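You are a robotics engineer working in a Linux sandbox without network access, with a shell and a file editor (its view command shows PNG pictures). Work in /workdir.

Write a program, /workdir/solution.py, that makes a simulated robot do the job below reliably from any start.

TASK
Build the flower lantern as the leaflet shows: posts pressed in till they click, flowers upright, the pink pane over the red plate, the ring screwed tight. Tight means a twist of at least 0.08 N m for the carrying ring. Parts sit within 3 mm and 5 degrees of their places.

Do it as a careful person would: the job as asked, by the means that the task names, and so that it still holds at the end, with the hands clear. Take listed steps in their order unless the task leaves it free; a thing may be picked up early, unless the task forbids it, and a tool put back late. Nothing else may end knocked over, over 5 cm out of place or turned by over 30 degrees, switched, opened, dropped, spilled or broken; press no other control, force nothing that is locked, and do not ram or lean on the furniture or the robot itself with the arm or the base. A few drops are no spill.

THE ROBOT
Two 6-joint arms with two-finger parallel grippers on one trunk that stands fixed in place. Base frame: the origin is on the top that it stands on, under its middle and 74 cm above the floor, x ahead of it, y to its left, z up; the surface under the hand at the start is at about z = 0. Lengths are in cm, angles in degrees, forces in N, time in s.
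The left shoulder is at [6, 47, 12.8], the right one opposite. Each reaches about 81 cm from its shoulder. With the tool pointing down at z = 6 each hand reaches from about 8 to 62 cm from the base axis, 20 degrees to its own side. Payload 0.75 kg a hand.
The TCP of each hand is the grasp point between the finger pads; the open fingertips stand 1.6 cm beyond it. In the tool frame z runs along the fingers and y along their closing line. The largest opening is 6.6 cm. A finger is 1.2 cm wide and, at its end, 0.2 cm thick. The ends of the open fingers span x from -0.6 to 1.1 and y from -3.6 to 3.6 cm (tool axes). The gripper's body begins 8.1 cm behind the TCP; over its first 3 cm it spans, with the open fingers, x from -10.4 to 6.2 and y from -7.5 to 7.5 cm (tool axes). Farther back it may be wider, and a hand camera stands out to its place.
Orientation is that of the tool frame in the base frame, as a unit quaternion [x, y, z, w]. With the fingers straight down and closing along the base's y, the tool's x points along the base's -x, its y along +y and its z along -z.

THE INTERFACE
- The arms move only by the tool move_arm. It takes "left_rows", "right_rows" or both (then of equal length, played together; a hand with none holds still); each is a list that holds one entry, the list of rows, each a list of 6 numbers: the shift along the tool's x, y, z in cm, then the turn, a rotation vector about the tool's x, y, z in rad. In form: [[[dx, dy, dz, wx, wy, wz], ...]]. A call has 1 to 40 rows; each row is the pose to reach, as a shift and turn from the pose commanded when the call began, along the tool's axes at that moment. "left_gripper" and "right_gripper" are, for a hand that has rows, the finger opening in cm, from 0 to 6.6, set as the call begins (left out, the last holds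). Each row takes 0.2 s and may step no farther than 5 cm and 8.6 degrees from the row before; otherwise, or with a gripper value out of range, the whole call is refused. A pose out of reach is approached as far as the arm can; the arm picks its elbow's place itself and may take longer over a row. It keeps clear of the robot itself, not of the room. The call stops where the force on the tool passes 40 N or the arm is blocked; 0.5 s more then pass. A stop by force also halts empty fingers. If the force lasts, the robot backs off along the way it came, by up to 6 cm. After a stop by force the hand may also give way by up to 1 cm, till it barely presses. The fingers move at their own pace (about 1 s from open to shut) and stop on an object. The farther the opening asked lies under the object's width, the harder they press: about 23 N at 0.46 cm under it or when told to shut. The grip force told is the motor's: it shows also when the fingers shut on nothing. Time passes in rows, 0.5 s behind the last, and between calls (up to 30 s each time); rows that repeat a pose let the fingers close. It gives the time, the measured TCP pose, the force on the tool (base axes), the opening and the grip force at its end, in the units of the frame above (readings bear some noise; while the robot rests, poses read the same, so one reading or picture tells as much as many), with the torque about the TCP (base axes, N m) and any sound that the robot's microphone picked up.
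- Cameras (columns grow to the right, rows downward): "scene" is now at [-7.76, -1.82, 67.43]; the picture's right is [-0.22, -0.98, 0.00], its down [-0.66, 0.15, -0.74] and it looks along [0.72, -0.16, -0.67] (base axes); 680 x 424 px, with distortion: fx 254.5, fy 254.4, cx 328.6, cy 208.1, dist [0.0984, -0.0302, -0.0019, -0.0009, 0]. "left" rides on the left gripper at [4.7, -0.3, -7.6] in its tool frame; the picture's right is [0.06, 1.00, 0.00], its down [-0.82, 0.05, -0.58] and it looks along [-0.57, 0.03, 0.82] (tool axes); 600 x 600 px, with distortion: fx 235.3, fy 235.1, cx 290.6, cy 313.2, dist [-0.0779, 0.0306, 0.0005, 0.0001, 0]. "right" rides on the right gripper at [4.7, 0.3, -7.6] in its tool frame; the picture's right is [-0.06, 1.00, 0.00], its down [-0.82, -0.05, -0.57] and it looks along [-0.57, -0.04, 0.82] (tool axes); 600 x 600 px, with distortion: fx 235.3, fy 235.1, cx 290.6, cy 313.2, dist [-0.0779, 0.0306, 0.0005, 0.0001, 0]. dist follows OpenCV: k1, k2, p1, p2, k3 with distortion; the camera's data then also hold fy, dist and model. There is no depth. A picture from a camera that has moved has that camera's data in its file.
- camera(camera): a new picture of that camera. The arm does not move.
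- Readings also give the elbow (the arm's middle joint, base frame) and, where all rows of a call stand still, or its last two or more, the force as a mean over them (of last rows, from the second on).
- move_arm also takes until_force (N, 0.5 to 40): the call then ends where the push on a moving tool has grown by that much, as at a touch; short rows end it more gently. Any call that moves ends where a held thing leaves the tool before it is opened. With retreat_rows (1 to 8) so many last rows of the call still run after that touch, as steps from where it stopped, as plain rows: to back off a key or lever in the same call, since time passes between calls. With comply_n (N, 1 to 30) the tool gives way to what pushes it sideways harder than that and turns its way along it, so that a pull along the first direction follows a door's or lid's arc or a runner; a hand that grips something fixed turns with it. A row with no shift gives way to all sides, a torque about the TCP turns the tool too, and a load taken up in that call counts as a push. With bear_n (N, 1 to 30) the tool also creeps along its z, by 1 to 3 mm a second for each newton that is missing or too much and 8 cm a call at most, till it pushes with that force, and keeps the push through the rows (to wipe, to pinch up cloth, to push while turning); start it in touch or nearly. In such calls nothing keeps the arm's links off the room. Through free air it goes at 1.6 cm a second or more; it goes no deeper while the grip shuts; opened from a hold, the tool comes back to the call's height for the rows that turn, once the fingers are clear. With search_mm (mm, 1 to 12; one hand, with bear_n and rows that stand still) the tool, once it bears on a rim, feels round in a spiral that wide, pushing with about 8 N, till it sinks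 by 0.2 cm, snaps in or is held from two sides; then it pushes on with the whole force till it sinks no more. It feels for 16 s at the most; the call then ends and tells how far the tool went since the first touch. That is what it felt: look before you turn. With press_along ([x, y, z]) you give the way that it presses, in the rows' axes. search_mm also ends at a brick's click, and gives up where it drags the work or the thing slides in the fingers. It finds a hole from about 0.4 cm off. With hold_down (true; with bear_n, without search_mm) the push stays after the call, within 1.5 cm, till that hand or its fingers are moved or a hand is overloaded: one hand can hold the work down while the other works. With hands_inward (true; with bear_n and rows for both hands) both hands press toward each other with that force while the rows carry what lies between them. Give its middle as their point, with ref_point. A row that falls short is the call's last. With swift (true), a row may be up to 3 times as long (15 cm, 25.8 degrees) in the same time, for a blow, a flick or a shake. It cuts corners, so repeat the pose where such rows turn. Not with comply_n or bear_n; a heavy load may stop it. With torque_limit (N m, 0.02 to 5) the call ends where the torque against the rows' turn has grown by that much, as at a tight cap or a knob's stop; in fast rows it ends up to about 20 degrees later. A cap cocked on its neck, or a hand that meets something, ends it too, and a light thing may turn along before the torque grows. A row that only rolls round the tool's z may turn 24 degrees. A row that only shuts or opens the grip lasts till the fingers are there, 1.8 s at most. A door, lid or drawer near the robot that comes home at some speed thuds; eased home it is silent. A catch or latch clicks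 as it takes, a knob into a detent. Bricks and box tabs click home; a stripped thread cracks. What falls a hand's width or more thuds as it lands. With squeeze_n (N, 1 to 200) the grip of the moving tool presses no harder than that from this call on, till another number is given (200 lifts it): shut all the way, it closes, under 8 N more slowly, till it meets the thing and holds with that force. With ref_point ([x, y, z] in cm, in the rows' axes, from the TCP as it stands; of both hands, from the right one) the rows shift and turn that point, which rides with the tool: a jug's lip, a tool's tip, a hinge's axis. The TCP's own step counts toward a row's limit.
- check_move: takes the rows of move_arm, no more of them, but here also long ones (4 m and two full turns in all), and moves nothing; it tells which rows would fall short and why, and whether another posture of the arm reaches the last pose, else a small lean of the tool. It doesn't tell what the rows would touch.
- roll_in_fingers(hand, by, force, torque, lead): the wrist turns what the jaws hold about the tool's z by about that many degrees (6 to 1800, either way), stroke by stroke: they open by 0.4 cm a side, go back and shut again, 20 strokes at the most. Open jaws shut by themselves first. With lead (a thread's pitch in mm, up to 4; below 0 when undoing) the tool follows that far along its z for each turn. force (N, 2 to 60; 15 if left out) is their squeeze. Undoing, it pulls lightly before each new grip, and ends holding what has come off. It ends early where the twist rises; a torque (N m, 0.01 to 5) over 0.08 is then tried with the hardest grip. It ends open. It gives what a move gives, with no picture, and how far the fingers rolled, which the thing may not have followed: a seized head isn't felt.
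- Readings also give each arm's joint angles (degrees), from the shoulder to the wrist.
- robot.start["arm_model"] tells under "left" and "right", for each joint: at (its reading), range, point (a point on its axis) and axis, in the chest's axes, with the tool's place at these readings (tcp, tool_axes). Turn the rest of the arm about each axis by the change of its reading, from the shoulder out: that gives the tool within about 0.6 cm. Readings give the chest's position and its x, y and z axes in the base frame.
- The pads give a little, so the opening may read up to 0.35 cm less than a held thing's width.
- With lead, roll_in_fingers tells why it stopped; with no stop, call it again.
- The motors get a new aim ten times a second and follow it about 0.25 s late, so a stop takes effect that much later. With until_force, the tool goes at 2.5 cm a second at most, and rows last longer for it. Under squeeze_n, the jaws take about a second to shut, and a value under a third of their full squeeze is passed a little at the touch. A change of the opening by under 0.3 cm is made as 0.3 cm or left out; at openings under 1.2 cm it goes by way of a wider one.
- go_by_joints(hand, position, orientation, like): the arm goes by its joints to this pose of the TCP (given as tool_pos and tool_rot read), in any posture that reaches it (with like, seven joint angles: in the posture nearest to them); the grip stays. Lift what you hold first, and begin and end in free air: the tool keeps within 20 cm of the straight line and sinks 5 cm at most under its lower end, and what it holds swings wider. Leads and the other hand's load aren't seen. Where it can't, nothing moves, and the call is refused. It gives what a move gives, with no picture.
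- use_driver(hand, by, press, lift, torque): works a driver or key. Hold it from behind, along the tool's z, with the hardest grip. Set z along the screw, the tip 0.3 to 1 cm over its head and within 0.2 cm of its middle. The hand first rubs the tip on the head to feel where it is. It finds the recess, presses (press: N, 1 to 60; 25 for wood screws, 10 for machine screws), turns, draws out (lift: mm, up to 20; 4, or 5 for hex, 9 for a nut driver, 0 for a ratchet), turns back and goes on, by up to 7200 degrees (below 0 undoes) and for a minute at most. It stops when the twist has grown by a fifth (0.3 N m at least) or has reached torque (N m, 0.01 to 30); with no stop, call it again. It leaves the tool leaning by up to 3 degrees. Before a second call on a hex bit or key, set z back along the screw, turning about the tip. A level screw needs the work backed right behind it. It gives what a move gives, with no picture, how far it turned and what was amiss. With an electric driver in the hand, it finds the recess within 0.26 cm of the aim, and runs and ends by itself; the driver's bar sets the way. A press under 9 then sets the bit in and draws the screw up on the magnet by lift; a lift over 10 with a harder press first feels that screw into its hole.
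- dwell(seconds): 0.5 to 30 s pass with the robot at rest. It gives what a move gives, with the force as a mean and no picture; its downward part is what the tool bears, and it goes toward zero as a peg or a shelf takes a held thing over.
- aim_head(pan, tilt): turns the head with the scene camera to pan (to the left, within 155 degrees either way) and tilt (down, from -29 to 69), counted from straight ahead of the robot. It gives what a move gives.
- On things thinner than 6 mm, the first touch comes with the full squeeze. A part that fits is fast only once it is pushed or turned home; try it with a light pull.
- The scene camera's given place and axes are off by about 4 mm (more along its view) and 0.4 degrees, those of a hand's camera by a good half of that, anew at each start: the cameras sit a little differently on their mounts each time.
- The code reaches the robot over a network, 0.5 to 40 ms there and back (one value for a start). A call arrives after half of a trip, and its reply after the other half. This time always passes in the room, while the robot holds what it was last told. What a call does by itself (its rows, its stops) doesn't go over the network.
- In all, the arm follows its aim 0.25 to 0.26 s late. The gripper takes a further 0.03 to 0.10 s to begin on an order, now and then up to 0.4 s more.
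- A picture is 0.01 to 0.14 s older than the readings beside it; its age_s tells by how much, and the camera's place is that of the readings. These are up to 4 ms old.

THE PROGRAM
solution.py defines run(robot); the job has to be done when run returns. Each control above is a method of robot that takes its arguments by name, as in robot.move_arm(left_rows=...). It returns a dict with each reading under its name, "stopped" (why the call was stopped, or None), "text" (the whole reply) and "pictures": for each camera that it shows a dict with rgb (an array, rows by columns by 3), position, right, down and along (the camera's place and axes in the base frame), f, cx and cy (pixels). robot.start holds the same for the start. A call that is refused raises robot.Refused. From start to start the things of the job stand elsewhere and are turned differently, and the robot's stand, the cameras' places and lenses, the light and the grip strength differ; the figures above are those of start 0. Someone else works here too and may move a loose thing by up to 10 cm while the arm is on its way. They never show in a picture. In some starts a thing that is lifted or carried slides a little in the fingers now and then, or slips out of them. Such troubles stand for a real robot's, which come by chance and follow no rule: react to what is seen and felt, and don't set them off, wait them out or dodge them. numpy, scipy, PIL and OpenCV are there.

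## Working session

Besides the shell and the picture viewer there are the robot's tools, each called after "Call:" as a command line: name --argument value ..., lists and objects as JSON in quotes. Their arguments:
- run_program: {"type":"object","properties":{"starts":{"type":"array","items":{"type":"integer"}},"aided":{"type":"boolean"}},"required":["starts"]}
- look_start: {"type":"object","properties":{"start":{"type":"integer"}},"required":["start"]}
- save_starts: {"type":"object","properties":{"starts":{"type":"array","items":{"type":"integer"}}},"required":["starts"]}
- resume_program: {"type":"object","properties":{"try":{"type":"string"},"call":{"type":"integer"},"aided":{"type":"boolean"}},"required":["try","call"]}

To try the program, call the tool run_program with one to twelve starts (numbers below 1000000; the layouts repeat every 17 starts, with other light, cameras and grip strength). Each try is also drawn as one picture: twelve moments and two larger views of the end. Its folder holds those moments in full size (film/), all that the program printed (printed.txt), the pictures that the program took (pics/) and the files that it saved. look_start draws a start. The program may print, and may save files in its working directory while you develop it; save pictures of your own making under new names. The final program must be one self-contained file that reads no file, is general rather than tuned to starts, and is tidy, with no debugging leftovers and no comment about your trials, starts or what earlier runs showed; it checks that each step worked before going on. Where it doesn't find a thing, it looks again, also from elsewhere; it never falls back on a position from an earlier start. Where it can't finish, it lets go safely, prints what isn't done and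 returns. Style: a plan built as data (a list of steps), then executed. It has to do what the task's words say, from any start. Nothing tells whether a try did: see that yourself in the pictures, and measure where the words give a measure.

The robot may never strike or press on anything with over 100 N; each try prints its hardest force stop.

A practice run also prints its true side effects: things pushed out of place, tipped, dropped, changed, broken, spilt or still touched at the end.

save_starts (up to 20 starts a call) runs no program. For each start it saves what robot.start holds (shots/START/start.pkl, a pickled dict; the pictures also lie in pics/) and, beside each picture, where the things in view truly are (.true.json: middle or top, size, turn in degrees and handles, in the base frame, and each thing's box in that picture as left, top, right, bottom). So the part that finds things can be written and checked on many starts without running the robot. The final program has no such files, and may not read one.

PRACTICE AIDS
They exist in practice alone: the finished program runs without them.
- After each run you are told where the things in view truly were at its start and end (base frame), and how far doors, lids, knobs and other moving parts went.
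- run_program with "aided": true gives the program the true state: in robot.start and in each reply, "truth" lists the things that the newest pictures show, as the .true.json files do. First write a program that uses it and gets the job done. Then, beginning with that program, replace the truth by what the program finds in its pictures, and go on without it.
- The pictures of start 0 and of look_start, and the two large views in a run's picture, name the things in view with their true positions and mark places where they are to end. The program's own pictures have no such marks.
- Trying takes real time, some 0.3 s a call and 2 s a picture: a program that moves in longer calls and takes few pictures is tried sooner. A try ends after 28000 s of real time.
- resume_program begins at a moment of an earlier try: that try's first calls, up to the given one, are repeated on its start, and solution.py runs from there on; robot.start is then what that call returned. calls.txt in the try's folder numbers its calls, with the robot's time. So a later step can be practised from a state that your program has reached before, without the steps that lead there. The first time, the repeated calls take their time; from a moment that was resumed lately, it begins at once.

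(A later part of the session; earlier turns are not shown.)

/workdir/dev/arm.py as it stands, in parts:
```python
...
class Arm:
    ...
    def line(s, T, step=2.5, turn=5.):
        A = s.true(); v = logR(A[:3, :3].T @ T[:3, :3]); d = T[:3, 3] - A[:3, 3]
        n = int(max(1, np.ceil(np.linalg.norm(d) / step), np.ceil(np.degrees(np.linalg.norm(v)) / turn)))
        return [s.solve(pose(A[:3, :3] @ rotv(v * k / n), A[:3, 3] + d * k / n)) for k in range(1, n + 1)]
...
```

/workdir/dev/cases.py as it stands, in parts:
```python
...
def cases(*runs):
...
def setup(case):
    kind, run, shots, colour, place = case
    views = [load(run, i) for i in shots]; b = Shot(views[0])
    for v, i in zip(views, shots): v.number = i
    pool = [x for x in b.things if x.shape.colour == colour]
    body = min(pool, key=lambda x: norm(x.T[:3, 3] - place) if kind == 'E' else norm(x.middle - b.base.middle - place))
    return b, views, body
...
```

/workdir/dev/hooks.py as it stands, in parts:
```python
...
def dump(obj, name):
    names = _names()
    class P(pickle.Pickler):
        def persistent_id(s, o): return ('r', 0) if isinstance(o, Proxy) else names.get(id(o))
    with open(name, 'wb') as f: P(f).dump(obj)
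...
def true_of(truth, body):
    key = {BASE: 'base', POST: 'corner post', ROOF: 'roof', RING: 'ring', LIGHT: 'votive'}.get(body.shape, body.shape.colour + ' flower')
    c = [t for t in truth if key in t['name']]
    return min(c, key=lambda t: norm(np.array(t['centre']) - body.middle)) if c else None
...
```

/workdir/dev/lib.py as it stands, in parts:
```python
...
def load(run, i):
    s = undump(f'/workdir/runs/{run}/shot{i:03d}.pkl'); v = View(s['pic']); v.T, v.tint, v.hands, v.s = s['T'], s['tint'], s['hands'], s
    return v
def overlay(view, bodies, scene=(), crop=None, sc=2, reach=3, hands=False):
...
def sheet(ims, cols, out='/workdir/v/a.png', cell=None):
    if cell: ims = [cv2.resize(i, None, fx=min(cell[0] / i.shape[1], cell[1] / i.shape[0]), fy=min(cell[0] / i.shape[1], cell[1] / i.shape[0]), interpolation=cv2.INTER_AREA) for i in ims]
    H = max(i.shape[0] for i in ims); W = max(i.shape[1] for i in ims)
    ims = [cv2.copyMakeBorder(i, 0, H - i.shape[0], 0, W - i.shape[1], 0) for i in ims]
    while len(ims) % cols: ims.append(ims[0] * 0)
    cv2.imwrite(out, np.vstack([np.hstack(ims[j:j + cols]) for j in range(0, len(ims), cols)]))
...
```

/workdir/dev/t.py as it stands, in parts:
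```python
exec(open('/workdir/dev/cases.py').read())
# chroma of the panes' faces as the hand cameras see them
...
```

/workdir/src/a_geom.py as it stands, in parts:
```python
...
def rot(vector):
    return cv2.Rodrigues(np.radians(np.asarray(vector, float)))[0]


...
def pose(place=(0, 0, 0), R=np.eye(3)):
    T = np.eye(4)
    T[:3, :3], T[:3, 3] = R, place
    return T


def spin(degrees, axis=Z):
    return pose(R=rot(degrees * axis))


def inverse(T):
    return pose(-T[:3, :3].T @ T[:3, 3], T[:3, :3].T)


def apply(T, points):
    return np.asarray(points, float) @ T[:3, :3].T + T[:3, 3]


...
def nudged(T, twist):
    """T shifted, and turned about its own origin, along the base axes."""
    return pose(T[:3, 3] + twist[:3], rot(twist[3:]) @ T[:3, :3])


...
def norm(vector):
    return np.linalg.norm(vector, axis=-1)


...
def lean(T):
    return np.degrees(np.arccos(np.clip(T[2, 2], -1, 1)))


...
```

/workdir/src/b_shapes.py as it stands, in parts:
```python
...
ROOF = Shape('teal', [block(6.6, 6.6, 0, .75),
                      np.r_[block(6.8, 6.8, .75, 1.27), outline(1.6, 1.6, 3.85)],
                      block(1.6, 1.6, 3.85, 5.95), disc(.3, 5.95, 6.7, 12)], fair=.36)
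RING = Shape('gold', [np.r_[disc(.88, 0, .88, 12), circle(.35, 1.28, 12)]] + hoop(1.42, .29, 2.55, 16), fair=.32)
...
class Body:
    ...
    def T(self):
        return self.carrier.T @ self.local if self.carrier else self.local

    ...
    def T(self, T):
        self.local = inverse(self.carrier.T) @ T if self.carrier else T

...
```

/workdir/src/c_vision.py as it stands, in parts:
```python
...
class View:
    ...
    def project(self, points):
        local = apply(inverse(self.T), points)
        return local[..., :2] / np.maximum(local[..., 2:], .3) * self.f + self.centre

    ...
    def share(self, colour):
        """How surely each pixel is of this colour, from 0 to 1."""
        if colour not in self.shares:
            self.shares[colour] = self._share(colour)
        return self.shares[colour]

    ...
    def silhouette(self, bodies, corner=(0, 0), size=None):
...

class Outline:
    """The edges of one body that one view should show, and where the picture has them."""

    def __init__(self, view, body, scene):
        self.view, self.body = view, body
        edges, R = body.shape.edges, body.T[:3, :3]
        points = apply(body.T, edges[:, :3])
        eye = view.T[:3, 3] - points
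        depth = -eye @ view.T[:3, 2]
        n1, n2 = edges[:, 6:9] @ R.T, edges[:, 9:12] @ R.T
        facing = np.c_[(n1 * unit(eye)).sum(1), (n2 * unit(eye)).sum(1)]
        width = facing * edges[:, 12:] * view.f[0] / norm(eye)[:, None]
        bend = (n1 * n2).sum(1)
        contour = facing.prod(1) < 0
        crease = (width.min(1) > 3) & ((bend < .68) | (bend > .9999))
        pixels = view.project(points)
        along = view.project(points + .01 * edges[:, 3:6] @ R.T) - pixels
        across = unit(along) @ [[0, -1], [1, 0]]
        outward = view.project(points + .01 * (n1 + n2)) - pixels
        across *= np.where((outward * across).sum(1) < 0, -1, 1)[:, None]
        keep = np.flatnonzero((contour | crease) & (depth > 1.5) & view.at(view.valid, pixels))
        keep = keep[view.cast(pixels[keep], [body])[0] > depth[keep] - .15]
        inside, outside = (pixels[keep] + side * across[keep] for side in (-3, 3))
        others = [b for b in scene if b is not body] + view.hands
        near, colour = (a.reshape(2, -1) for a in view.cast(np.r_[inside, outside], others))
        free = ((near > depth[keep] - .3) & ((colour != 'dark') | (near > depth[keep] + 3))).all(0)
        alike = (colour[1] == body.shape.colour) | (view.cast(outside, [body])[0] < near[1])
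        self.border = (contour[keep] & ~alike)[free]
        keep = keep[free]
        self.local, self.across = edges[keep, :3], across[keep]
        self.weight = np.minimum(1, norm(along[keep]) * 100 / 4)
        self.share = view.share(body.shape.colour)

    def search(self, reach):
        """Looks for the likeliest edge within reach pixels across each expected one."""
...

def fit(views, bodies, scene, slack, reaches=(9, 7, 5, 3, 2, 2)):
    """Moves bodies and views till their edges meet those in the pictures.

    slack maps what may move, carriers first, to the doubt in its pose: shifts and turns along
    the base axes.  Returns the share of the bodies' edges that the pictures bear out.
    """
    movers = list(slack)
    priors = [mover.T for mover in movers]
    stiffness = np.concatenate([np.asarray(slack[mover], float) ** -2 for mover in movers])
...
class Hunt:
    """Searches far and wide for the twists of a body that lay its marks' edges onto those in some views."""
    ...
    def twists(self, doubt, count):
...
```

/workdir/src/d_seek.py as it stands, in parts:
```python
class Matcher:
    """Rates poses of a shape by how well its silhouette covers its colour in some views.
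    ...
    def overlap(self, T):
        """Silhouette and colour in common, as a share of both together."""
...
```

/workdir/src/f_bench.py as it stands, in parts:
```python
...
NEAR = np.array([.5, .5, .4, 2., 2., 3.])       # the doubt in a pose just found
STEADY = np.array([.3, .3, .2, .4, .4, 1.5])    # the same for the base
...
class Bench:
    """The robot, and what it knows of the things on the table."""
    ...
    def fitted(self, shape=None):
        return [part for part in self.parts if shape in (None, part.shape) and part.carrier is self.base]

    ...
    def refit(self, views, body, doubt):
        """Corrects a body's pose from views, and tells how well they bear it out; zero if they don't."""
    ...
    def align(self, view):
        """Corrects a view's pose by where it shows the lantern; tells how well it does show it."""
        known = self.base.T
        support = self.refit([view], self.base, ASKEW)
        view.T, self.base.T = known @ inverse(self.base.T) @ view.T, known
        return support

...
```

```bash
cd /workdir; cat src/d_seek.py | sed -n 1,122p; cat > /tmp/rb2.py <<'EOF'
exec(open('/workdir/dev/cases.py').read())
cv2.setNumThreads(1)
import builtins
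def print(*a, **k): pass
if os.path.exists('/tmp/patch.py'): exec(open('/tmp/patch.py').read())
runs = sys.argv[2:]; out = []
allc = [c for c in cases(*runs) if c[0] == 'C' and c[3] == 'gold']
for k, run in enumerate(sorted({c[1] for c in allc})):
    if k % 2 != int(sys.argv[1]): continue
    local = None; line = []
    for c in [c for c in allc if c[1] == run][:7]:
        b, views, body = setup(c)
        if not isinstance(body.carrier, Arm): continue
        if local is not None: body.local = local
        b.refit(views[:1], b.base, STEADY); b.align(views[1]); r = b.refit(views, body, NEAR)
        if r: fit(views, b.framework + [body], b.things, {b.base: STEADY, body: NEAR, views[1]: STEADY}, (5, 3, 2, 2))
        local = body.local; roof = b.fitted(ROOF)[0]
        t, tr = true_of(views[1].s['truth'], body), true_of(views[1].s['truth'], roof)
        if not t or not tr: continue
        e = body.middle - roof.middle - np.subtract(t['centre'], tr['centre']); out.append((run, r, *e, lean(body.T), t['tilt']))
        line.append('%.2f/%.1f,%.1f/%d:%d' % (r, norm(e[:2]), e[2], lean(body.T), t['tilt']))
    builtins.print(run[1:3] + '_' + run[-2:], ' '.join(line))
pickle.dump(out, open('/tmp/rb2_%s.pkl' % sys.argv[1], 'wb'))
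EOF
cat > /tmp/rb2.sh <<'EOF'
cd /workdir; python3 /tmp/rb2.py 0 032 033 > /tmp/o0 & python3 /tmp/rb2.py 1 032 033 > /tmp/o1; wait; [ -z "$Q" ] && cat /tmp/o0 /tmp/o1 | sort
python3 -c "
import pickle, numpy as np
d=np.array([x[1:] for k in '01' for x in pickle.load(open('/tmp/rb2_%s.pkl'%k,'rb'))]); np.set_printoptions(precision=2,suppress=True)
print(len(d),'rating',np.percentile(d[:,0],[0,10,50]),'bias',np.median(d[:,1:4],0),'mad',np.median(abs(d[:,1:4]-np.median(d[:,1:4],0)),0)*1.48,'max',abs(d[:,1:4]).max(0),'lean err',np.percentile(abs(d[:,4]-d[:,5]),[50,80,95,100]))"
EOF
rm -f /tmp/patch.py; time bash /tmp/rb2.sh
```

```text
class Matcher:
    """Rates poses of a shape by how well its silhouette covers its colour in some views.

    Bodies of the scene that may hide it, which for a shape known to be near a place are
    those before that place, do not count against a pose.
    """

    def __init__(self, views, shape, scene, near=None):
        self.views, self.shape, self.votes = views, shape, []
        alike = [body for body in scene if set(COLOURS[body.shape.colour]) & set(COLOURS[shape.colour])]
        for view in views:
            eye = view.T[:3, 3]
            before = [body for body in scene if body.shape is not BASE
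                      and (near is None or norm(body.middle - eye) < norm(near - eye))]
            blind, hidden = (cv2.dilate(view.silhouette(bodies), np.ones((3, 3), np.uint8))
                             for bodies in (view.hands + alike, before))
            votes = (2 * view.share(shape.colour) - 1) * view.valid * (1 - blind)
            self.votes.append(np.where(hidden, votes.clip(0), votes))

    def _patches(self, T):
        body = Body(self.shape, T)
        for view, votes in zip(self.views, self.votes):
            pixels = view.project(apply(T, self.shape.corners))
            low = np.clip(pixels.min(0) - 8, 0, view.size).astype(int)
            high = np.clip(pixels.max(0) + 8, 0, view.size).astype(int)
            if (high > low).all():
                yield (view.silhouette([body], low, high - low), votes[low[1]:high[1], low[0]:high[0]],
                       norm(body.middle - view.T[:3, 3]))

    def score(self, T):
        return sum(float((mask * votes).sum()) * distance for mask, votes, distance in self._patches(T))

    def overlap(self, T):
        """Silhouette and colour in common, as a share of both together."""
        common, union = 0., 0.
        for mask, votes, distance in self._patches(T):
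            around = cv2.dilate(mask, np.ones((13, 13), np.uint8))
            common += distance * (mask * (votes > 0)).sum()
            union += distance * ((around * (votes > 0)).sum() + (mask * (votes < 0)).sum())
        return common / max(union, 1000)

    def climb(self, T):
        """Improves T by shifts and turns on the table."""
        frame, best = pose(apply(T, self.shape.middle)), self.score(T)
        for scale in (1, .5):
            steps = [step for k in (scale, -scale) for step in (pose(.3 * k * X), pose(.3 * k * Y), spin(5 * k))]
            for _ in range(6):
                before = best
                for step in steps:
                    trial = frame @ step @ inverse(frame) @ T
                    score = self.score(trial)
                    if score > best:
                        T, best = trial, score
                if best == before:
                    break
        return T

    def merit(self, T, shifts):
        """A quick rating of T under many shifts at once."""
        inner = apply(T, self.shape.inner) + shifts[..., None, :]
        return sum(view.at(votes, view.project(inner)).clip(-.4).mean(-1)
                   for view, votes in zip(self.views, self.votes))


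def resting(shape, heights, tilt, turns):
    """Poses of a shape that rests at these heights, with its middle over the origin."""
    poses = [spin(turn) @ spin(tilt, X) @ pose(-shape.middle) for turn in turns]
    return [raised(T, height - apply(T, shape.corners)[:, 2].min()) for height in heights for T in poses]


BOARD = .9      # the height of the racks' boards
RESTS = {
    BASE: resting(BASE, [0], 0, range(0, 90, 10)),
    LIGHT: resting(LIGHT, [0, BOARD], 0, [0]) + resting(LIGHT, [0], 24, range(0, 360, 45)),
    POST: resting(POST, [2.3], 0, range(0, 90, 15)),
    ROOF: resting(ROOF, [BOARD, 0], 0, range(0, 90, 10)),
    RING: (resting(RING, [BOARD, 0], 101, range(0, 360, 20)) + resting(RING, [BOARD, 0], 0, range(0, 180, 20))),
    **{pane: resting(pane, [BOARD], 0, range(90, 270, 10)) for pane in PANES.values()}}
LOOSE = np.array([2., 2., 1., 4., 4., 10.])     # the doubt in a pose that is only roughly known
RESTING = np.array([1., 1., .15, 2., 2., 10.])  # the same for a thing that rests as it should
WOBBLE = np.array([.15, .15, .15, .2, .2, .2])   # the same for a camera


def study(views, guess, scene):
    """A body as it rests near a guess, and by how much the views bear that out better than chance would."""
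    def rated(T):
        body, places = Body(shape, T), [view.T for view in views]
        fit(views, [body], scene, {body: RESTING}, (5, 3, 2))
        overlap = matcher.overlap(body.T)
        support = fit(views, [body], scene, dict.fromkeys(views, WOBBLE), (3, 2))
        for view, T in zip(views, places):
            view.T = T
        return body, .7 * support + .3 * overlap - (.26 if shape.colour in VIVID else .42)

    shape, place = guess.shape, guess.middle
    matcher = Matcher(views, shape, scene, place)
    results = [rated(guess.T)]
    if results[0][1] < .27 + .15 * (shape.colour in VIVID):
        shifts = grid(place[:2] - 2.4, place[:2] + 2.5, .3).reshape(-1, 3)
        starts = [pose(shifts[matcher.merit(rest, shifts).argmax()]) @ rest for rest in RESTS[shape]]
        for start in sorted(starts, key=matcher.score)[-4:] if len(starts) > 10 else starts:
            results.append(rated(matcher.climb(start)))
    return max(results, key=lambda result: result[1])


def seek(views, shape, scene):
    """The likeliest body of a shape on the table that is not in the scene yet, or None."""
    matcher = Matcher(views, shape, scene)
    rest, places = RESTS[shape][0], grid(*TABLE, min(1., shape.radius / 8))
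    merit = cv2.GaussianBlur(matcher.merit(rest, places), (0, 0), .7)
    peaks = (merit == cv2.dilate(merit, np.ones((7, 7), np.uint8))) & (merit > merit.max() - 2)
    guesses = [Body(shape, pose(place) @ rest) for place in places[peaks][np.argsort(-merit[peaks])[:12]]]
    parts = [body for body in scene if body.shape in RESTS]
    guesses = [guess for guess in guesses if all(part.distance(guess.middle[None])[0] > 1 for part in parts)]
    best = None, 0
    for guess in sorted(guesses, key=lambda guess: -matcher.overlap(guess.T))[:3]:
        body, trust = study(views, guess, scene)
        if trust > best[1] and all(body.gap(part) > -.3 for part in parts):
            best = body, trust
        if best[1] > .13:
            break
    return best[0]
32_17 0.51/0.0,-0.1/1:1 0.53/0.0,0.0/4:1 0.59/0.3,-0.2/7:5 0.56/0.2,-0.1/7:4 0.59/0.1,-0.1/7:4 0.62/0.2,-0.2/13:15 0.66/0.2,-0.1/16:15
32_18 0.57/0.1,-0.0/2:2 0.59/0.2,0.1/3:3 0.52/0.3,-0.1/3:6 0.54/0.4,-0.1/3:6 0.59/0.1,0.0/4:4 0.53/0.2,0.0/2:0
32_19 0.62/0.1,0.0/0:3 0.64/0.2,0.1/1:1 0.61/0.1,0.0/3:0
32_22 0.62/0.1,-0.0/2:2 0.61/0.2,-0.1/2:1 0.54/0.1,-0.0/2:0
32_23 0.60/0.1,0.0/1:2 0.63/0.1,0.0/1:2 0.56/0.1,0.1/3:1 0.57/0.2,-0.1/3:1 0.61/0.3,0.1/5:2 0.54/0.1,-0.0/2:1 0.54/0.1,0.1/4:1
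32_29 0.57/0.1,-0.0/3:1 0.55/0.1,-0.0/3:1 0.59/0.1,0.1/2:0
32_30 0.57/0.2,-0.0/3:2 0.64/0.1,0.1/1:2 0.55/0.4,-0.1/1:5 0.59/0.4,-0.1/3:5 0.59/0.1,0.1/3:4 0.53/0.1,0.1/1:0
32_31 0.67/0.2,-0.1/2:1 0.64/0.2,-0.1/3:0 0.57/0.1,0.0/3:3 0.57/0.2,-0.1/2:2 0.58/0.1,0.0/2:2 0.57/0.1,-0.1/2:1 0.61/0.3,-0.2/1:0
32_33 0.55/0.1,0.0/4:1 0.53/0.1,-0.0/1:2 0.53/0.2,-0.1/5:1 0.53/0.1,0.1/1:1 0.52/0.0,0.1/2:2 0.55/0.0,-0.0/0:0
33_17 0.46/0.2,-0.0/3:2 0.45/0.1,-0.0/4:3 0.57/0.2,-0.2/13:19 0.64/0.3,-0.1/16:19 0.74/0.3,-0.1/21:18 0.58/0.2,-0.2/20:18 0.75/0.2,-0.1/21:18
33_20 0.61/0.1,0.0/1:1 0.55/0.2,-0.0/2:1 0.58/0.1,0.1/2:0
33_21 0.62/0.1,-0.0/2:2 0.56/0.1,-0.1/3:3 0.57/0.1,0.0/2:1
33_24 0.63/0.1,0.1/0:2 0.68/0.1,0.1/1:2 0.62/0.2,-0.0/2:0
33_26 0.58/0.1,-0.1/3:1 0.53/0.2,-0.1/3:1 0.57/0.1,0.1/3:0 0.55/0.1,0.1/2:0 0.57/0.2,-0.0/4:0 0.59/0.2,-0.0/7:4 0.63/0.1,-0.0/3:2
33_27 0.57/0.1,0.1/2:4 0.61/0.2,0.1/2:2 0.59/0.2,0.0/2:0
33_39 0.56/0.1,-0.0/0:1 0.56/0.1,-0.1/2:2 0.53/0.1,-0.0/7:8 0.60/0.1,0.0/7:8 0.65/0.2,0.0/8:9 0.57/0.1,-0.0/10:9 0.62/0.1,-0.1/9:9
81 rating [0.45 0.53 0.57] bias [-0.   -0.06 -0.02] mad [0.08 0.15 0.09] max [0.3  0.27 0.23] lean err [1.6  2.95 3.78 5.31]
real	1m17.967s
user	2m15.954s
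sys	0m1.425s
```

```bash
cd /workdir; cat > /tmp/p6.py <<'EOF'
exec(open('/workdir/dev/cases.py').read())
ims=[]
for run in sys.argv[1:]:
    c=[c for c in cases(run) if c[0]=='C' and c[3]=='gold'][1]
    b,views,body=setup(c)
    b.refit(views[:1], b.base, STEADY); b.align(views[1])
    for v in views:
        p = v.project(apply(body.T,1.5*Z)); r = 3.5*v.f[0]/((body.middle-v.T[:3,3])@v.T[:3,2]); x0,y0,x1,y1=np.r_[np.maximum(p-r,0),p+r].astype(int)
        ims.append(cv2.resize(v.rgb[y0:y1,x0:x1,::-1],(230,230),interpolation=cv2.INTER_CUBIC))
        ims.append(cv2.resize(np.repeat((v.share('gold')[y0:y1,x0:x1,None]*255).astype(np.uint8),3,2),(230,230),interpolation=cv2.INTER_NEAREST))
sheet(ims,8)
EOF
python3 /tmp/p6.py 033_start39 033_start17 033_start26 033_start20 033_start21 033_start24 033_start27 032_start18 032_start19 032_start22| grep -v refit
```

```text
(no output)
```

View /workdir/v/a.png

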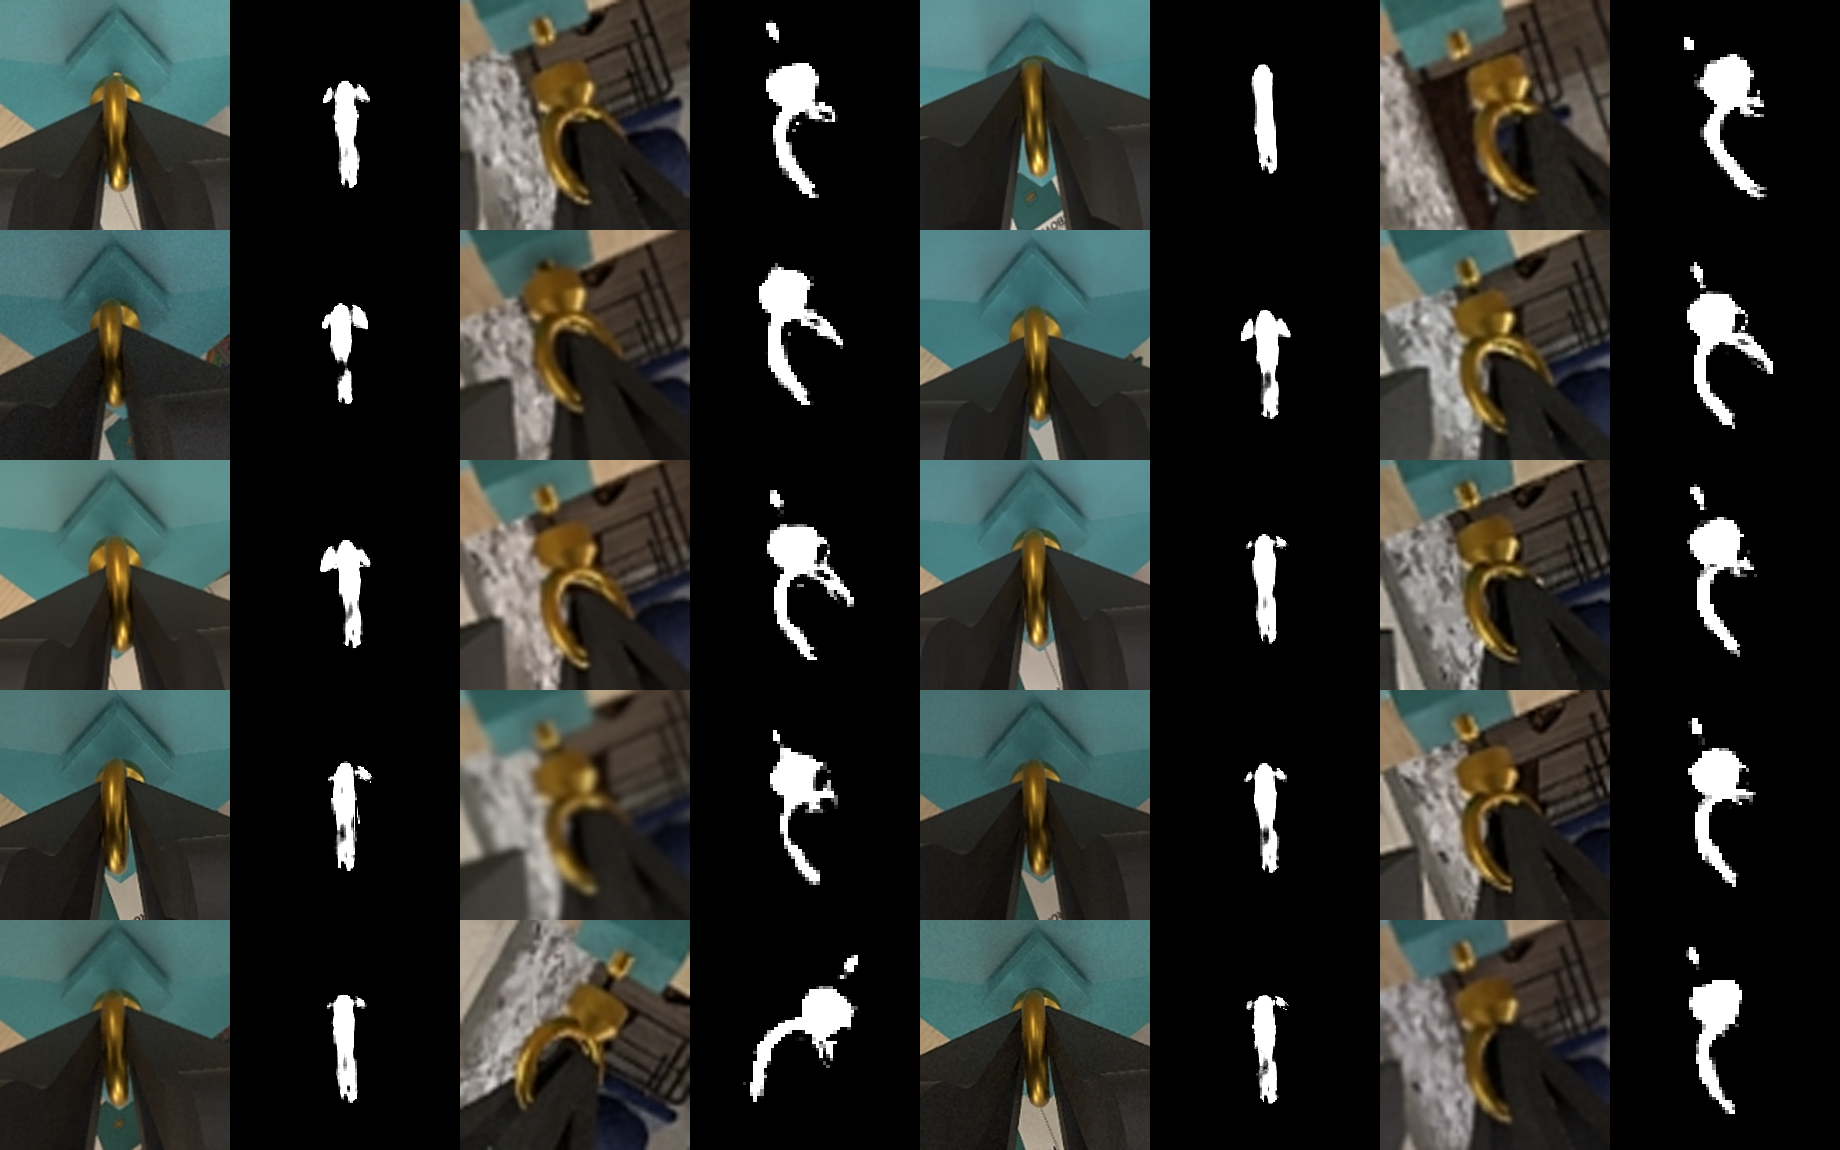

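```bash
cd /workdir; cat > /tmp/rb3.py <<'EOF'
exec(open('/workdir/dev/cases.py').read())
cv2.setNumThreads(1)
import builtins
def print(*a, **k): pass
part = int(sys.argv[1]); ref = '/tmp/ringref_%d.pkl' % part
allc = [c for c in cases('032', '033') if c[0] == 'C' and c[3] == 'gold']
if not os.path.exists(ref):
    out = []
    for k, run in enumerate(sorted({c[1] for c in allc})):
        if k % 2 != part: continue
        local = None
        for c in [c for c in allc if c[1] == run][:4]:
            b, views, body = setup(c)
            if not isinstance(body.carrier, Arm): continue
            if local is not None: body.local = local
            b.refit(views[:1], b.base, STEADY); b.align(views[1]); r = b.refit(views, body, NEAR); Tb, Tv = b.base.T, views[1].T
            fit(views, b.framework + [body], b.things, {b.base: STEADY, body: NEAR, views[1]: STEADY}, (5, 3, 2, 2))
            local = body.local; out.append((c, Tb, Tv, body.T))
    pickle.dump(out, open(ref, 'wb'))
for p in sys.argv[2:]: exec(open('/tmp/patch_%s.py' % p).read())
rng = np.random.default_rng(1); res = []
for c, Tb, Tv, T in pickle.load(open(ref, 'rb')):
    b, views, body = setup(c); hand = body.carrier.T; tr = true_of(views[1].s['truth'], body)
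    for k in range(3):
        b.base.T, views[1].T = Tb, Tv
        slip = [pose((rng.normal() * .2, 0, rng.choice([-1, 1]) * rng.uniform(.3, .7))), spin(rng.choice([-1, 1]) * rng.uniform(5, 20), Y), pose(rng.normal(size=3) * .15)][k]
        body.T = hand @ slip @ inverse(hand) @ T; t0 = time.time()
        r = b.refit(views, body, NEAR)
        if r: fit(views, b.framework + [body], b.things, {b.base: STEADY, body: NEAR, views[1]: STEADY}, (5, 3, 2, 2))
        res.append((k, r, norm(body.T[:3, 3] - T[:3, 3]), abs(lean(body.T) - tr['tilt']) if tr else 0, time.time() - t0))
pickle.dump(res, open('/tmp/rb3_%d.pkl' % part, 'wb'))
EOF
cat > /tmp/rb3.sh <<'EOF'
cd /workdir; python3 /tmp/rb3.py 0 $@ & python3 /tmp/rb3.py 1 $@; wait
python3 -c "
import pickle, numpy as np
d=np.array([x for k in '01' for x in pickle.load(open('/tmp/rb3_%s.pkl'%k,'rb'))]); np.set_printoptions(precision=2,suppress=True)
for k in range(3):
  e=d[d[:,0]==k]; print('$*',k,len(e),'rating',np.percentile(e[:,1],[0,10,50]),'nut err',np.percentile(e[:,2],[50,90,100]),'wrong',((e[:,2]>.35)|(e[:,3]>7)).sum(),'lean err',np.percentile(e[:,3],[50,90,100]),'t %.1f'%e[:,4].mean())"
EOF
cat > /tmp/patch_dark.py <<'EOF'
_s = open('/workdir/src/c_vision.py').read(); _s = _s[_s.index('class Outline'):_s.index('def fit(')]
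exec(_s.replace("((colour != 'dark') | (near > depth[keep] + 3))", "((colour != 'dark') | (near > depth[keep] + 3) | (body.shape is RING))"))
EOF
cat > /tmp/patch_cover.py <<'EOF'
def refit(self, views, body, doubt):
    def rated(T, doubt, reaches):
        body.T = T
        support = fit(views, marks, others, {body: doubt}, reaches)
        cover = [(view.silhouette(marks) * view.share(marks[0].shape.colour)).sum() + 1 for view in views]
        return support - .04 * norm(body.middle - middle), body.T, np.log(cover).mean() * (body.shape is RING)
    def hunted(T):
        body.T = T
        return [rated(nudged(T, twist), doubt, (3, 2, 2)) for twist in Hunt(views, marks, others, body).twists(doubt, 3)]
    def best():
        return max(results, key=lambda result: result[0] + result[2])
    marks = self.framework if body is self.base else [body]
    others, start, middle = self.others(*marks), body.T, body.middle
    results = [rated(start, doubt, (7, 5, 3, 2, 2))]
    if best()[0] < .78: results += hunted(start)
    for slip in (-7, 7, -14, 14, -21, 21, -28, 28):
        if body.carrier in self.arms and best()[0] < body.shape.fair + .13:
            results += hunted(body.carrier.T @ spin(slip, Y) @ inverse(body.carrier.T) @ start)
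    support, body.T = best()[:2] if best()[0] > body.shape.fair else (0., start)
    return support
Bench.refit = refit
EOF
time bash /tmp/rb3.sh; bash /tmp/rb3.sh dark; bash /tmp/rb3.sh cover
```

```text
 0 57 rating [0.46 0.51 0.56] nut err [0.02 0.24 0.67] wrong 1 lean err [1.54 3.83 5.6 ] t 1.2
 1 57 rating [0.45 0.46 0.52] nut err [0.25 0.8  1.15] wrong 23 lean err [ 3.89 13.77 19.73] t 0.7
 2 57 rating [0.48 0.54 0.58] nut err [0.02 0.24 0.3 ] wrong 0 lean err [1.24 3.18 5.96] t 0.6
dark 0 57 rating [0.49 0.51 0.55] nut err [0.04 0.24 0.39] wrong 1 lean err [1.29 3.58 5.16] t 1.1
dark 1 57 rating [0.45 0.47 0.52] nut err [0.24 0.81 1.17] wrong 27 lean err [ 4.75 13.76 18.76] t 0.7
dark 2 57 rating [0.51 0.53 0.56] nut err [0.03 0.2  0.3 ] wrong 0 lean err [1.45 3.24 5.3 ] t 0.6
cover 0 57 rating [0.46 0.51 0.56] nut err [0.02 0.24 0.32] wrong 0 lean err [1.49 3.83 5.6 ] t 1.1
cover 1 57 rating [0.45 0.46 0.52] nut err [0.22 0.68 0.98] wrong 19 lean err [ 3.74 13.06 19.73] t 0.7
cover 2 57 rating [0.48 0.53 0.58] nut err [0.02 0.18 0.3 ] wrong 0 lean err [1.25 3.43 5.96] t 0.6
real	2m1.969s
user	3m49.310s
sys	0m1.081s
```

```bash
cd /workdir; diff -rq src bak/27 | head; ls /tmp/patch_*.py /tmp/ringref*; ps aux --sort=-%cpu | head -4 | cut -c1-150
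```

```text
/tmp/patch_cover.py
/tmp/patch_dark.py
/tmp/ringref_0.pkl
/tmp/ringref_1.pkl
USER       PID %CPU %MEM    VSZ   RSS TTY      STAT START   TIME COMMAND
root         1  0.6  0.3  68112 14096 ?        S<Ll 06:47   3:43 /process_api --firecracker-init --addr 0.0.0.0:2024 --max-ws-buffer-size 32768 --bloc
root      8888  0.0  0.0      0     0 ?        I    15:30   0:02 [kworker/0:2-events]
```

```bash
cd /workdir; sed -e 's/best()\[0\] < body.shape.fair + .13/best()[0] < .7/' /tmp/patch_cover.py > /tmp/patch_always.py; sed -e 's/np.log(cover).mean() \*/3 * np.log(cover).mean() */' /tmp/patch_always.py > /tmp/patch_always3.py; time bash /tmp/rb3.sh always dark
```

```text
always dark 0 57 rating [0.48 0.53 0.56] nut err [0.07 0.24 1.07] wrong 4 lean err [ 1.89  4.85 24.48] t 4.4
always dark 1 57 rating [0.5  0.52 0.57] nut err [0.06 0.29 0.51] wrong 5 lean err [ 1.5   6.15 13.16] t 3.7
always dark 2 57 rating [0.5  0.54 0.57] nut err [0.05 0.26 0.42] wrong 4 lean err [1.62 4.39 7.55] t 3.6
real	5m45.093s
user	10m58.965s
sys	0m1.253s
```

```bash
cd /workdir; cat > /tmp/patch_climb.py <<'EOF'
_s = open('/workdir/src/d_seek.py').read(); _s = _s[:_s.index('def resting')]
exec(_s.replace("(view.hands + alike, before)", "(alike, view.hands + before)"))
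def climb(self, T, frame, moves):
    best = self.score(T)
    for scale in (1, .5, .25):
        for _ in range(8):
            before = best
            for twist in np.r_[moves, -moves] * scale:
                trial = frame @ pose(twist[:3], rot(twist[3:])) @ inverse(frame) @ T
                score = self.score(trial)
                if score > best: T, best = trial, score
            if best == before: break
    return T
def refit(self, views, body, doubt):
    m = Matcher(views, body.shape, self.others(body), body.middle); hand = body.carrier.T
    frame = pose(body.middle, hand[:3, :3])
    moves = np.diag([.3, .15, .3, 0, 8, 0])[[0, 1, 2, 4]]
    body.T = max((climb(m, hand @ spin(a, Y) @ inverse(hand) @ body.T, frame, moves) for a in (0, -12, 12)), key=m.score)
    return m.overlap(body.T)
Bench.refit = refit
EOF
cat > /tmp/patch_nofit.py <<'EOF'
def fit(*a, **k): return 1
EOF
time bash /tmp/rb3.sh climb nofit; bash /tmp/rb3.sh climb;  bash /tmp/rb3.sh climb dark
```

```text
climb nofit 0 57 rating [0.65 0.71 0.77] nut err [0.24 0.42 0.54] wrong 14 lean err [ 3.36  9.51 15.15] t 0.4
climb nofit 1 57 rating [0.66 0.71 0.77] nut err [0.27 0.5  0.67] wrong 16 lean err [ 4.02  9.01 14.43] t 0.3
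climb nofit 2 57 rating [0.65 0.71 0.77] nut err [0.26 0.37 0.72] wrong 12 lean err [ 3.45  9.55 16.41] t 0.3
climb 0 57 rating [0.65 0.71 0.77] nut err [0.19 0.45 0.55] wrong 11 lean err [ 2.75  8.98 14.48] t 0.4
climb 1 57 rating [0.66 0.71 0.77] nut err [0.2  0.44 0.69] wrong 11 lean err [ 3.2  10.14 14.59] t 0.3
climb 2 57 rating [0.65 0.71 0.77] nut err [0.2  0.39 0.54] wrong 9 lean err [ 3.03  9.76 16.19] t 0.3
climb dark 0 57 rating [0.65 0.71 0.77] nut err [0.19 0.45 0.54] wrong 10 lean err [ 2.55  9.03 14.16] t 0.4
climb dark 1 57 rating [0.66 0.71 0.77] nut err [0.21 0.4  0.65] wrong 9 lean err [ 2.94  9.45 13.8 ] t 0.3
climb dark 2 57 rating [0.65 0.71 0.77] nut err [0.2  0.39 0.77] wrong 9 lean err [ 2.62  9.57 16.75] t 0.3
real	0m32.342s
user	1m3.075s
sys	0m0.440s
```

```bash
cd /workdir; cat > /tmp/p7.py <<'EOF'
exec(open('/workdir/dev/cases.py').read())
exec(open('/tmp/patch_dark.py').read())
ims=[]
refs=pickle.load(open('/tmp/ringref_0.pkl','rb'))+pickle.load(open('/tmp/ringref_1.pkl','rb'))
for c,Tb,Tv,T in [r for r in refs if r[0][1].startswith('033')][1::4][:6]:
    b,views,body=setup(c); b.base.T,views[1].T,body.T=Tb,Tv,T
    s=fit(views,[body],b.things,{body:NEAR},(3,2,2))
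    for v in views:
        o=Outline(v,body,b.things); o.search(2); g,n=o.support()
        p = v.project(apply(body.T,2.1*Z)); r = 2.7*v.f[0]/((body.middle-v.T[:3,3])@v.T[:3,2]); crop=np.r_[np.maximum(p-r,0),p+r].astype(int)
        im=overlay(v,[body],b.things,crop=crop,sc=450/(2*r)); im=np.clip((im/255.)**.8*255,0,255).astype(np.uint8); cv2.putText(im,'%s %.1f/%.1f'%(c[1][-2:],g,n),(5,20),0,.6,(255,255,0),2); ims.append(im)
sheet(ims,4)
EOF
python3 /tmp/p7.py; sed -n 1,74p src/b_shapes.py
```

```text
# ------------------------------------------------------------------------------------ shapes


def outline(half_x, half_y, z, x=0., y=0.):
    return np.array([[x + i * half_x, y + j * half_y, z]
                     for i, j in ((1, 1), (-1, 1), (-1, -1), (1, -1))])


def circle(radius, z, count=24):
    angles = np.arange(count) * 2 * np.pi / count
    return np.c_[radius * np.cos(angles), radius * np.sin(angles), np.full(count, z)]


def block(half_x, half_y, bottom, top, x=0., y=0.):
    return np.r_[outline(half_x, half_y, bottom, x, y), outline(half_x, half_y, top, x, y)]


def disc(radius, bottom, top, count=24):
    return np.r_[circle(radius, bottom, count), circle(radius, top, count)]


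def fourfold(points):
    return [apply(spin(90 * k), points) for k in range(4)]


def edge_points(a, b, normals, widths):
    """Rows of point, step to the next, both faces' normals and their widths along an edge."""
    count = int(np.ceil(4 * norm(b - a) ** .7))
    points = a + np.outer((np.arange(count) + .5) / count, b - a)
    return np.c_[points, np.tile(np.r_[(b - a) / count, normals[0], normals[1], widths], (count, 1))]


def rim(points):
    return [(a, b, Z) for a, b in zip(points, np.roll(points, 1, 0))]


class Shape:
    """Convex solids of one colour, and marks on their faces: lines as (start, end, normal).

    fair is the least support in a picture that counts as showing the shape.
    """

    def __init__(self, colour, solids, marks=(), fair=.42):
        self.colour, self.fair = colour, fair
        self.solids = solids
        hulls = [ConvexHull(solid) for solid in solids]
        planes = [np.unique(hull.equations.round(4), axis=0) for hull in hulls]
        most = max(map(len, planes))
        self.planes = np.array([np.resize(p, (most, 4)) for p in planes])
        self.corners = np.vstack(solids)
        self.middle = (self.corners.min(0) + self.corners.max(0)) / 2
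        self.radius = norm(self.corners - self.middle).max()
        cloud = np.random.default_rng(0).uniform(self.corners.min(0), self.corners.max(0), (2000, 3))
        self.inner = cloud[self.distance(cloud) < 0][:48]
        edges = np.vstack([edge for hull in hulls for edge in self._edges(hull)])
        points, n1, n2 = edges[:, :3], edges[:, 6:9], edges[:, 9:12]
        seam = np.any([self.distance(points + .03 * a - .01 * b) < 0
                       for a, b in ((n1, n2), (n2, n1))], axis=0)
        self.edges = np.vstack([edges[~seam]] + [edge_points(a, b, (n, n), (1, 1)) for a, b, n in marks])

    @staticmethod
    def _edges(hull):
        for i, corner in np.ndindex(hull.neighbors.shape):
            j = hull.neighbors[i, corner]
            planes = hull.equations[[i, j]]
            if i < j and planes[0, :3] @ planes[1, :3] < .9999:
                a, b = hull.points[np.delete(hull.simplices[i], corner)]
                reach = norm(np.cross(hull.points - a, unit(b - a)))
                widths = [reach[abs(hull.points @ p[:3] + p[3]) < 1e-3].max() for p in planes]
                yield edge_points(a, b, planes[:, :3], widths)

    def distance(self, points):
        """About how far points lie outside the shape."""
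        return (self.planes[..., :3] @ points.T + self.planes[..., 3:]).max(1).min(0)
```

View /workdir/v/a.png

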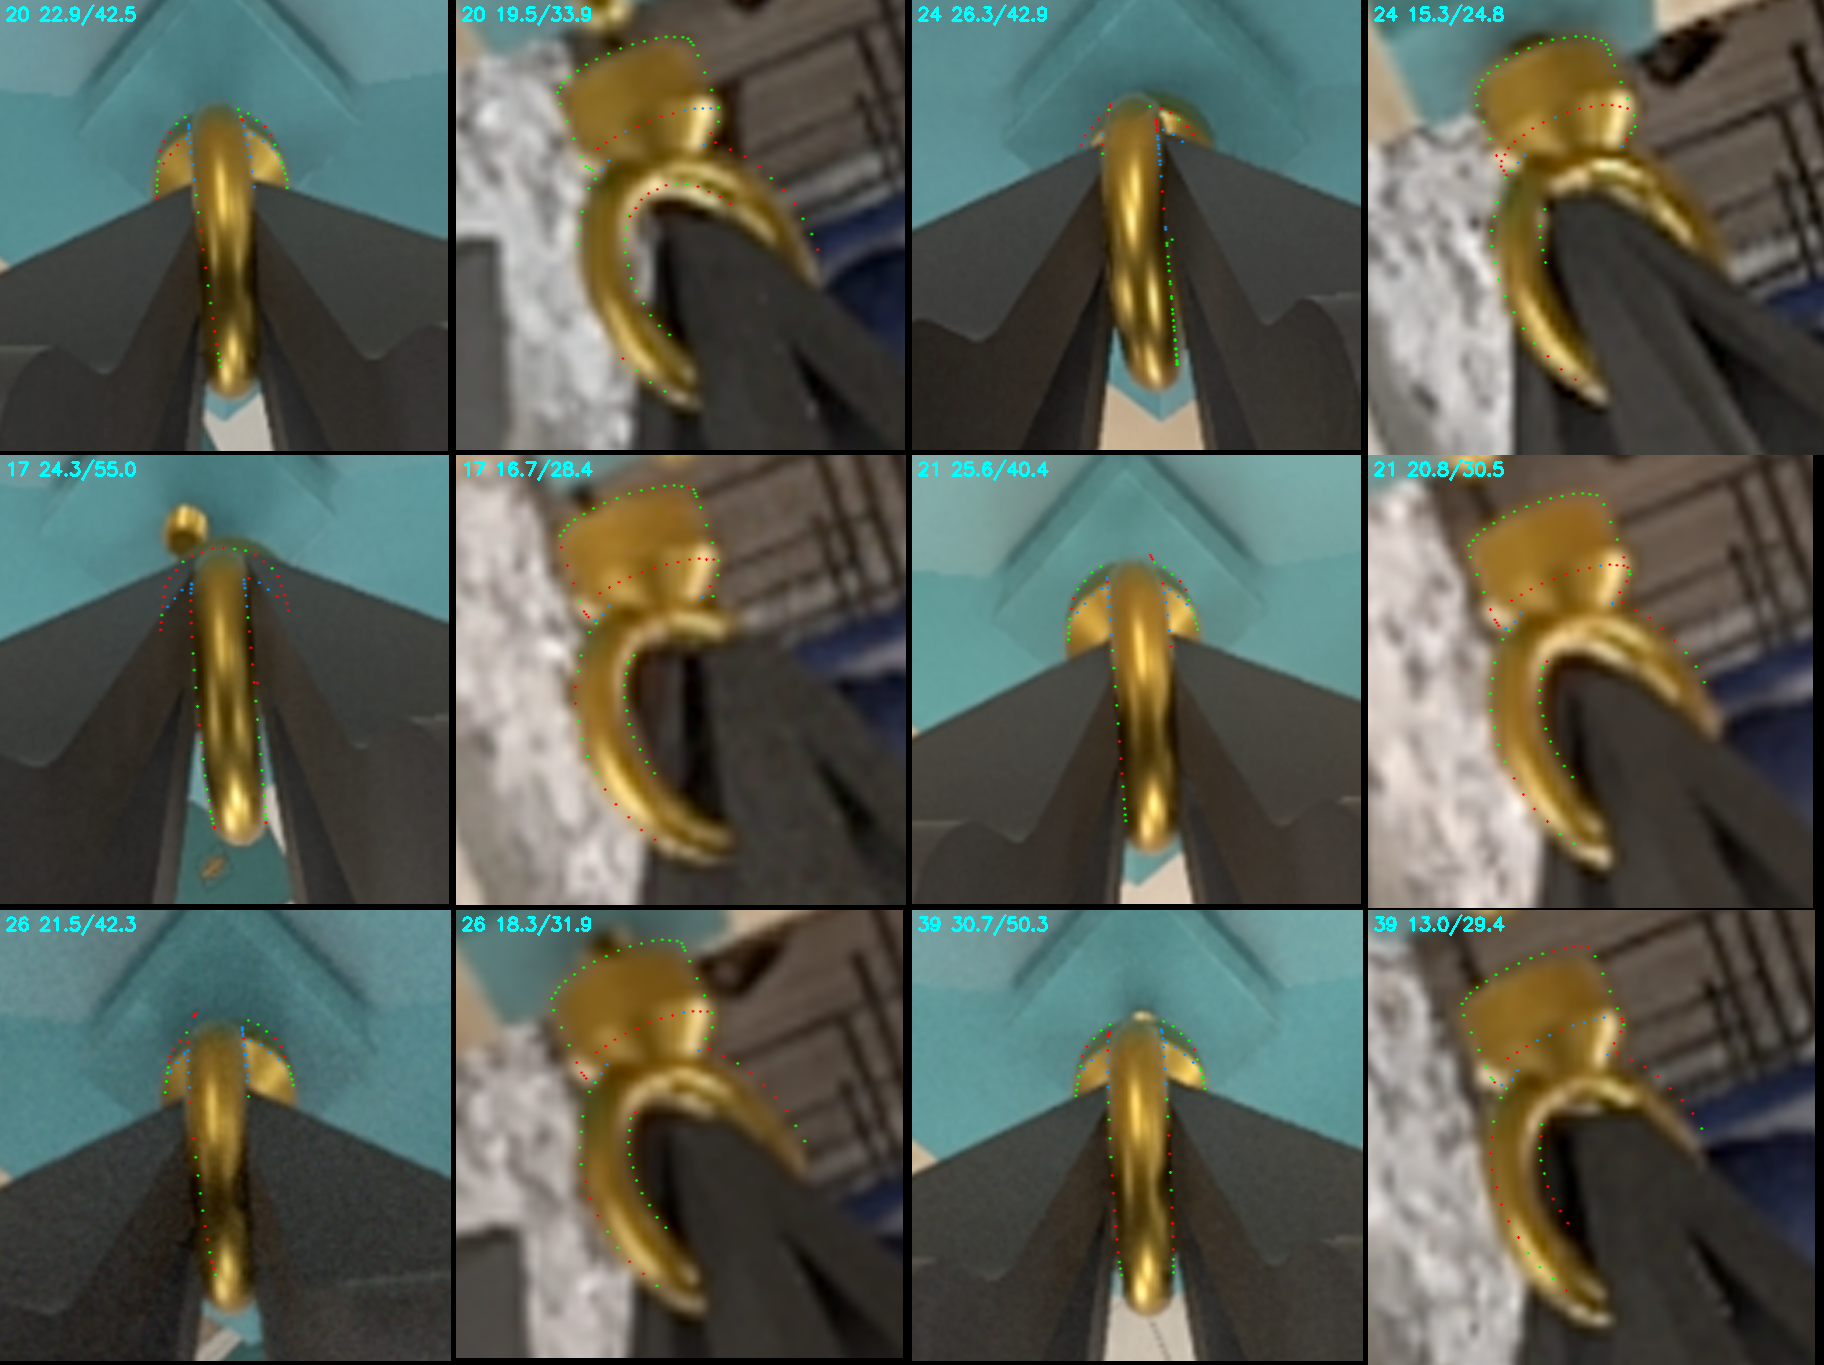

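```bash
cd /workdir; cat > /tmp/p8.py <<'EOF'
exec(open('/workdir/dev/cases.py').read())
ims=[]
cs=[c for c in cases('033') if c[3]=='gold']
n=0
for c in cs:
    b,views,body=setup(c)
    if isinstance(body.carrier,Arm): continue
    if c[0]=='E':
        n+=1
        if n%3: continue
    if c[0]=='C': b.refit(views[:1], b.base, STEADY); b.align(views[1])
    b.refit(views,body,NEAR); v=views[-1]
    s=fit([v],[body],b.things,{body:NEAR},(3,2,2))
    t=true_of(v.s['truth'],body); print(c[1], t)
    p = v.project(apply(body.T,2.1*Z)); r = 2.7*v.f[0]/((body.middle-v.T[:3,3])@v.T[:3,2]); crop=np.r_[np.maximum(p-r,0),p+r].astype(int)
    im=overlay(v,[body],b.things,crop=crop,sc=450/(2*r)); im=np.clip((im/255.)**.8*255,0,255).astype(np.uint8); cv2.putText(im,'%s %.2f'%(c[1][-2:],s),(5,20),0,.6,(255,255,0),2); ims.append(im)
sheet(ims[:12],4)
EOF
python3 /tmp/p8.py | grep -v refit | cut -c1-170
```

```text
033_start17 {'name': 'carrying ring', 'centre': [39.9, 34.1, 1.5], 'size': [3.6, 1.8, 4.3], 'yaw': 90.0, 'tilt': 100, 'foot_top_z': [0.2, 2.9]}
033_start17 {'name': 'carrying ring', 'centre': [39.5, -10.2, 21.4], 'size': [3.6, 1.8, 4.3], 'yaw': 136.0, 'tilt': 1, 'foot_top_z': [19.3, 23.6]}
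033_start20 {'name': 'carrying ring', 'centre': [41.0, 33.3, 1.6], 'size': [3.6, 1.8, 4.3], 'yaw': 106.0, 'tilt': 100, 'foot_top_z': [0.1, 3.0]}
033_start20 {'name': 'carrying ring', 'centre': [39.7, -11.5, 21.4], 'size': [3.6, 1.8, 4.3], 'yaw': 136.0, 'tilt': 0, 'foot_top_z': [19.2, 23.5]}
033_start21 {'name': 'carrying ring', 'centre': [44.1, 33.5, 1.5], 'size': [3.6, 1.8, 4.3], 'yaw': -60.0, 'tilt': 101, 'foot_top_z': [0.2, 2.9]}
033_start21 {'name': 'carrying ring', 'centre': [39.2, -10.8, 21.4], 'size': [3.6, 1.8, 4.3], 'yaw': -63.0, 'tilt': 0, 'foot_top_z': [19.2, 23.5]}
033_start24 {'name': 'carrying ring', 'centre': [38.5, -9.2, 21.4], 'size': [3.6, 1.8, 4.3], 'yaw': 124.0, 'tilt': 0, 'foot_top_z': [19.2, 23.5]}
033_start26 {'name': 'carrying ring', 'centre': [48.3, 33.2, 1.5], 'size': [3.6, 1.8, 4.3], 'yaw': -23.0, 'tilt': 101, 'foot_top_z': [0.2, 2.9]}
033_start27 {'name': 'carrying ring', 'centre': [40.4, 31.5, 3.1], 'size': [3.6, 1.8, 4.3], 'yaw': 97.0, 'tilt': 0, 'foot_top_z': [0.9, 5.2]}
033_start27 {'name': 'carrying ring', 'centre': [40.1, 31.1, 1.5], 'size': [3.6, 1.8, 4.3], 'yaw': 177.0, 'tilt': 101, 'foot_top_z': [0.2, 2.9]}
033_start27 {'name': 'carrying ring', 'centre': [38.9, -10.7, 21.4], 'size': [3.6, 1.8, 4.3], 'yaw': -100.0, 'tilt': 0, 'foot_top_z': [19.2, 23.5]}
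033_start39 {'name': 'carrying ring', 'centre': [43.9, 34.3, 1.5], 'size': [3.6, 1.8, 4.3], 'yaw': -151.0, 'tilt': 101, 'foot_top_z': [0.2, 2.9]}
033_start39 {'name': 'carrying ring', 'centre': [40.1, -11.1, 21.4], 'size': [3.6, 1.8, 4.3], 'yaw': 136.0, 'tilt': 0, 'foot_top_z': [19.2, 23.5]}
```

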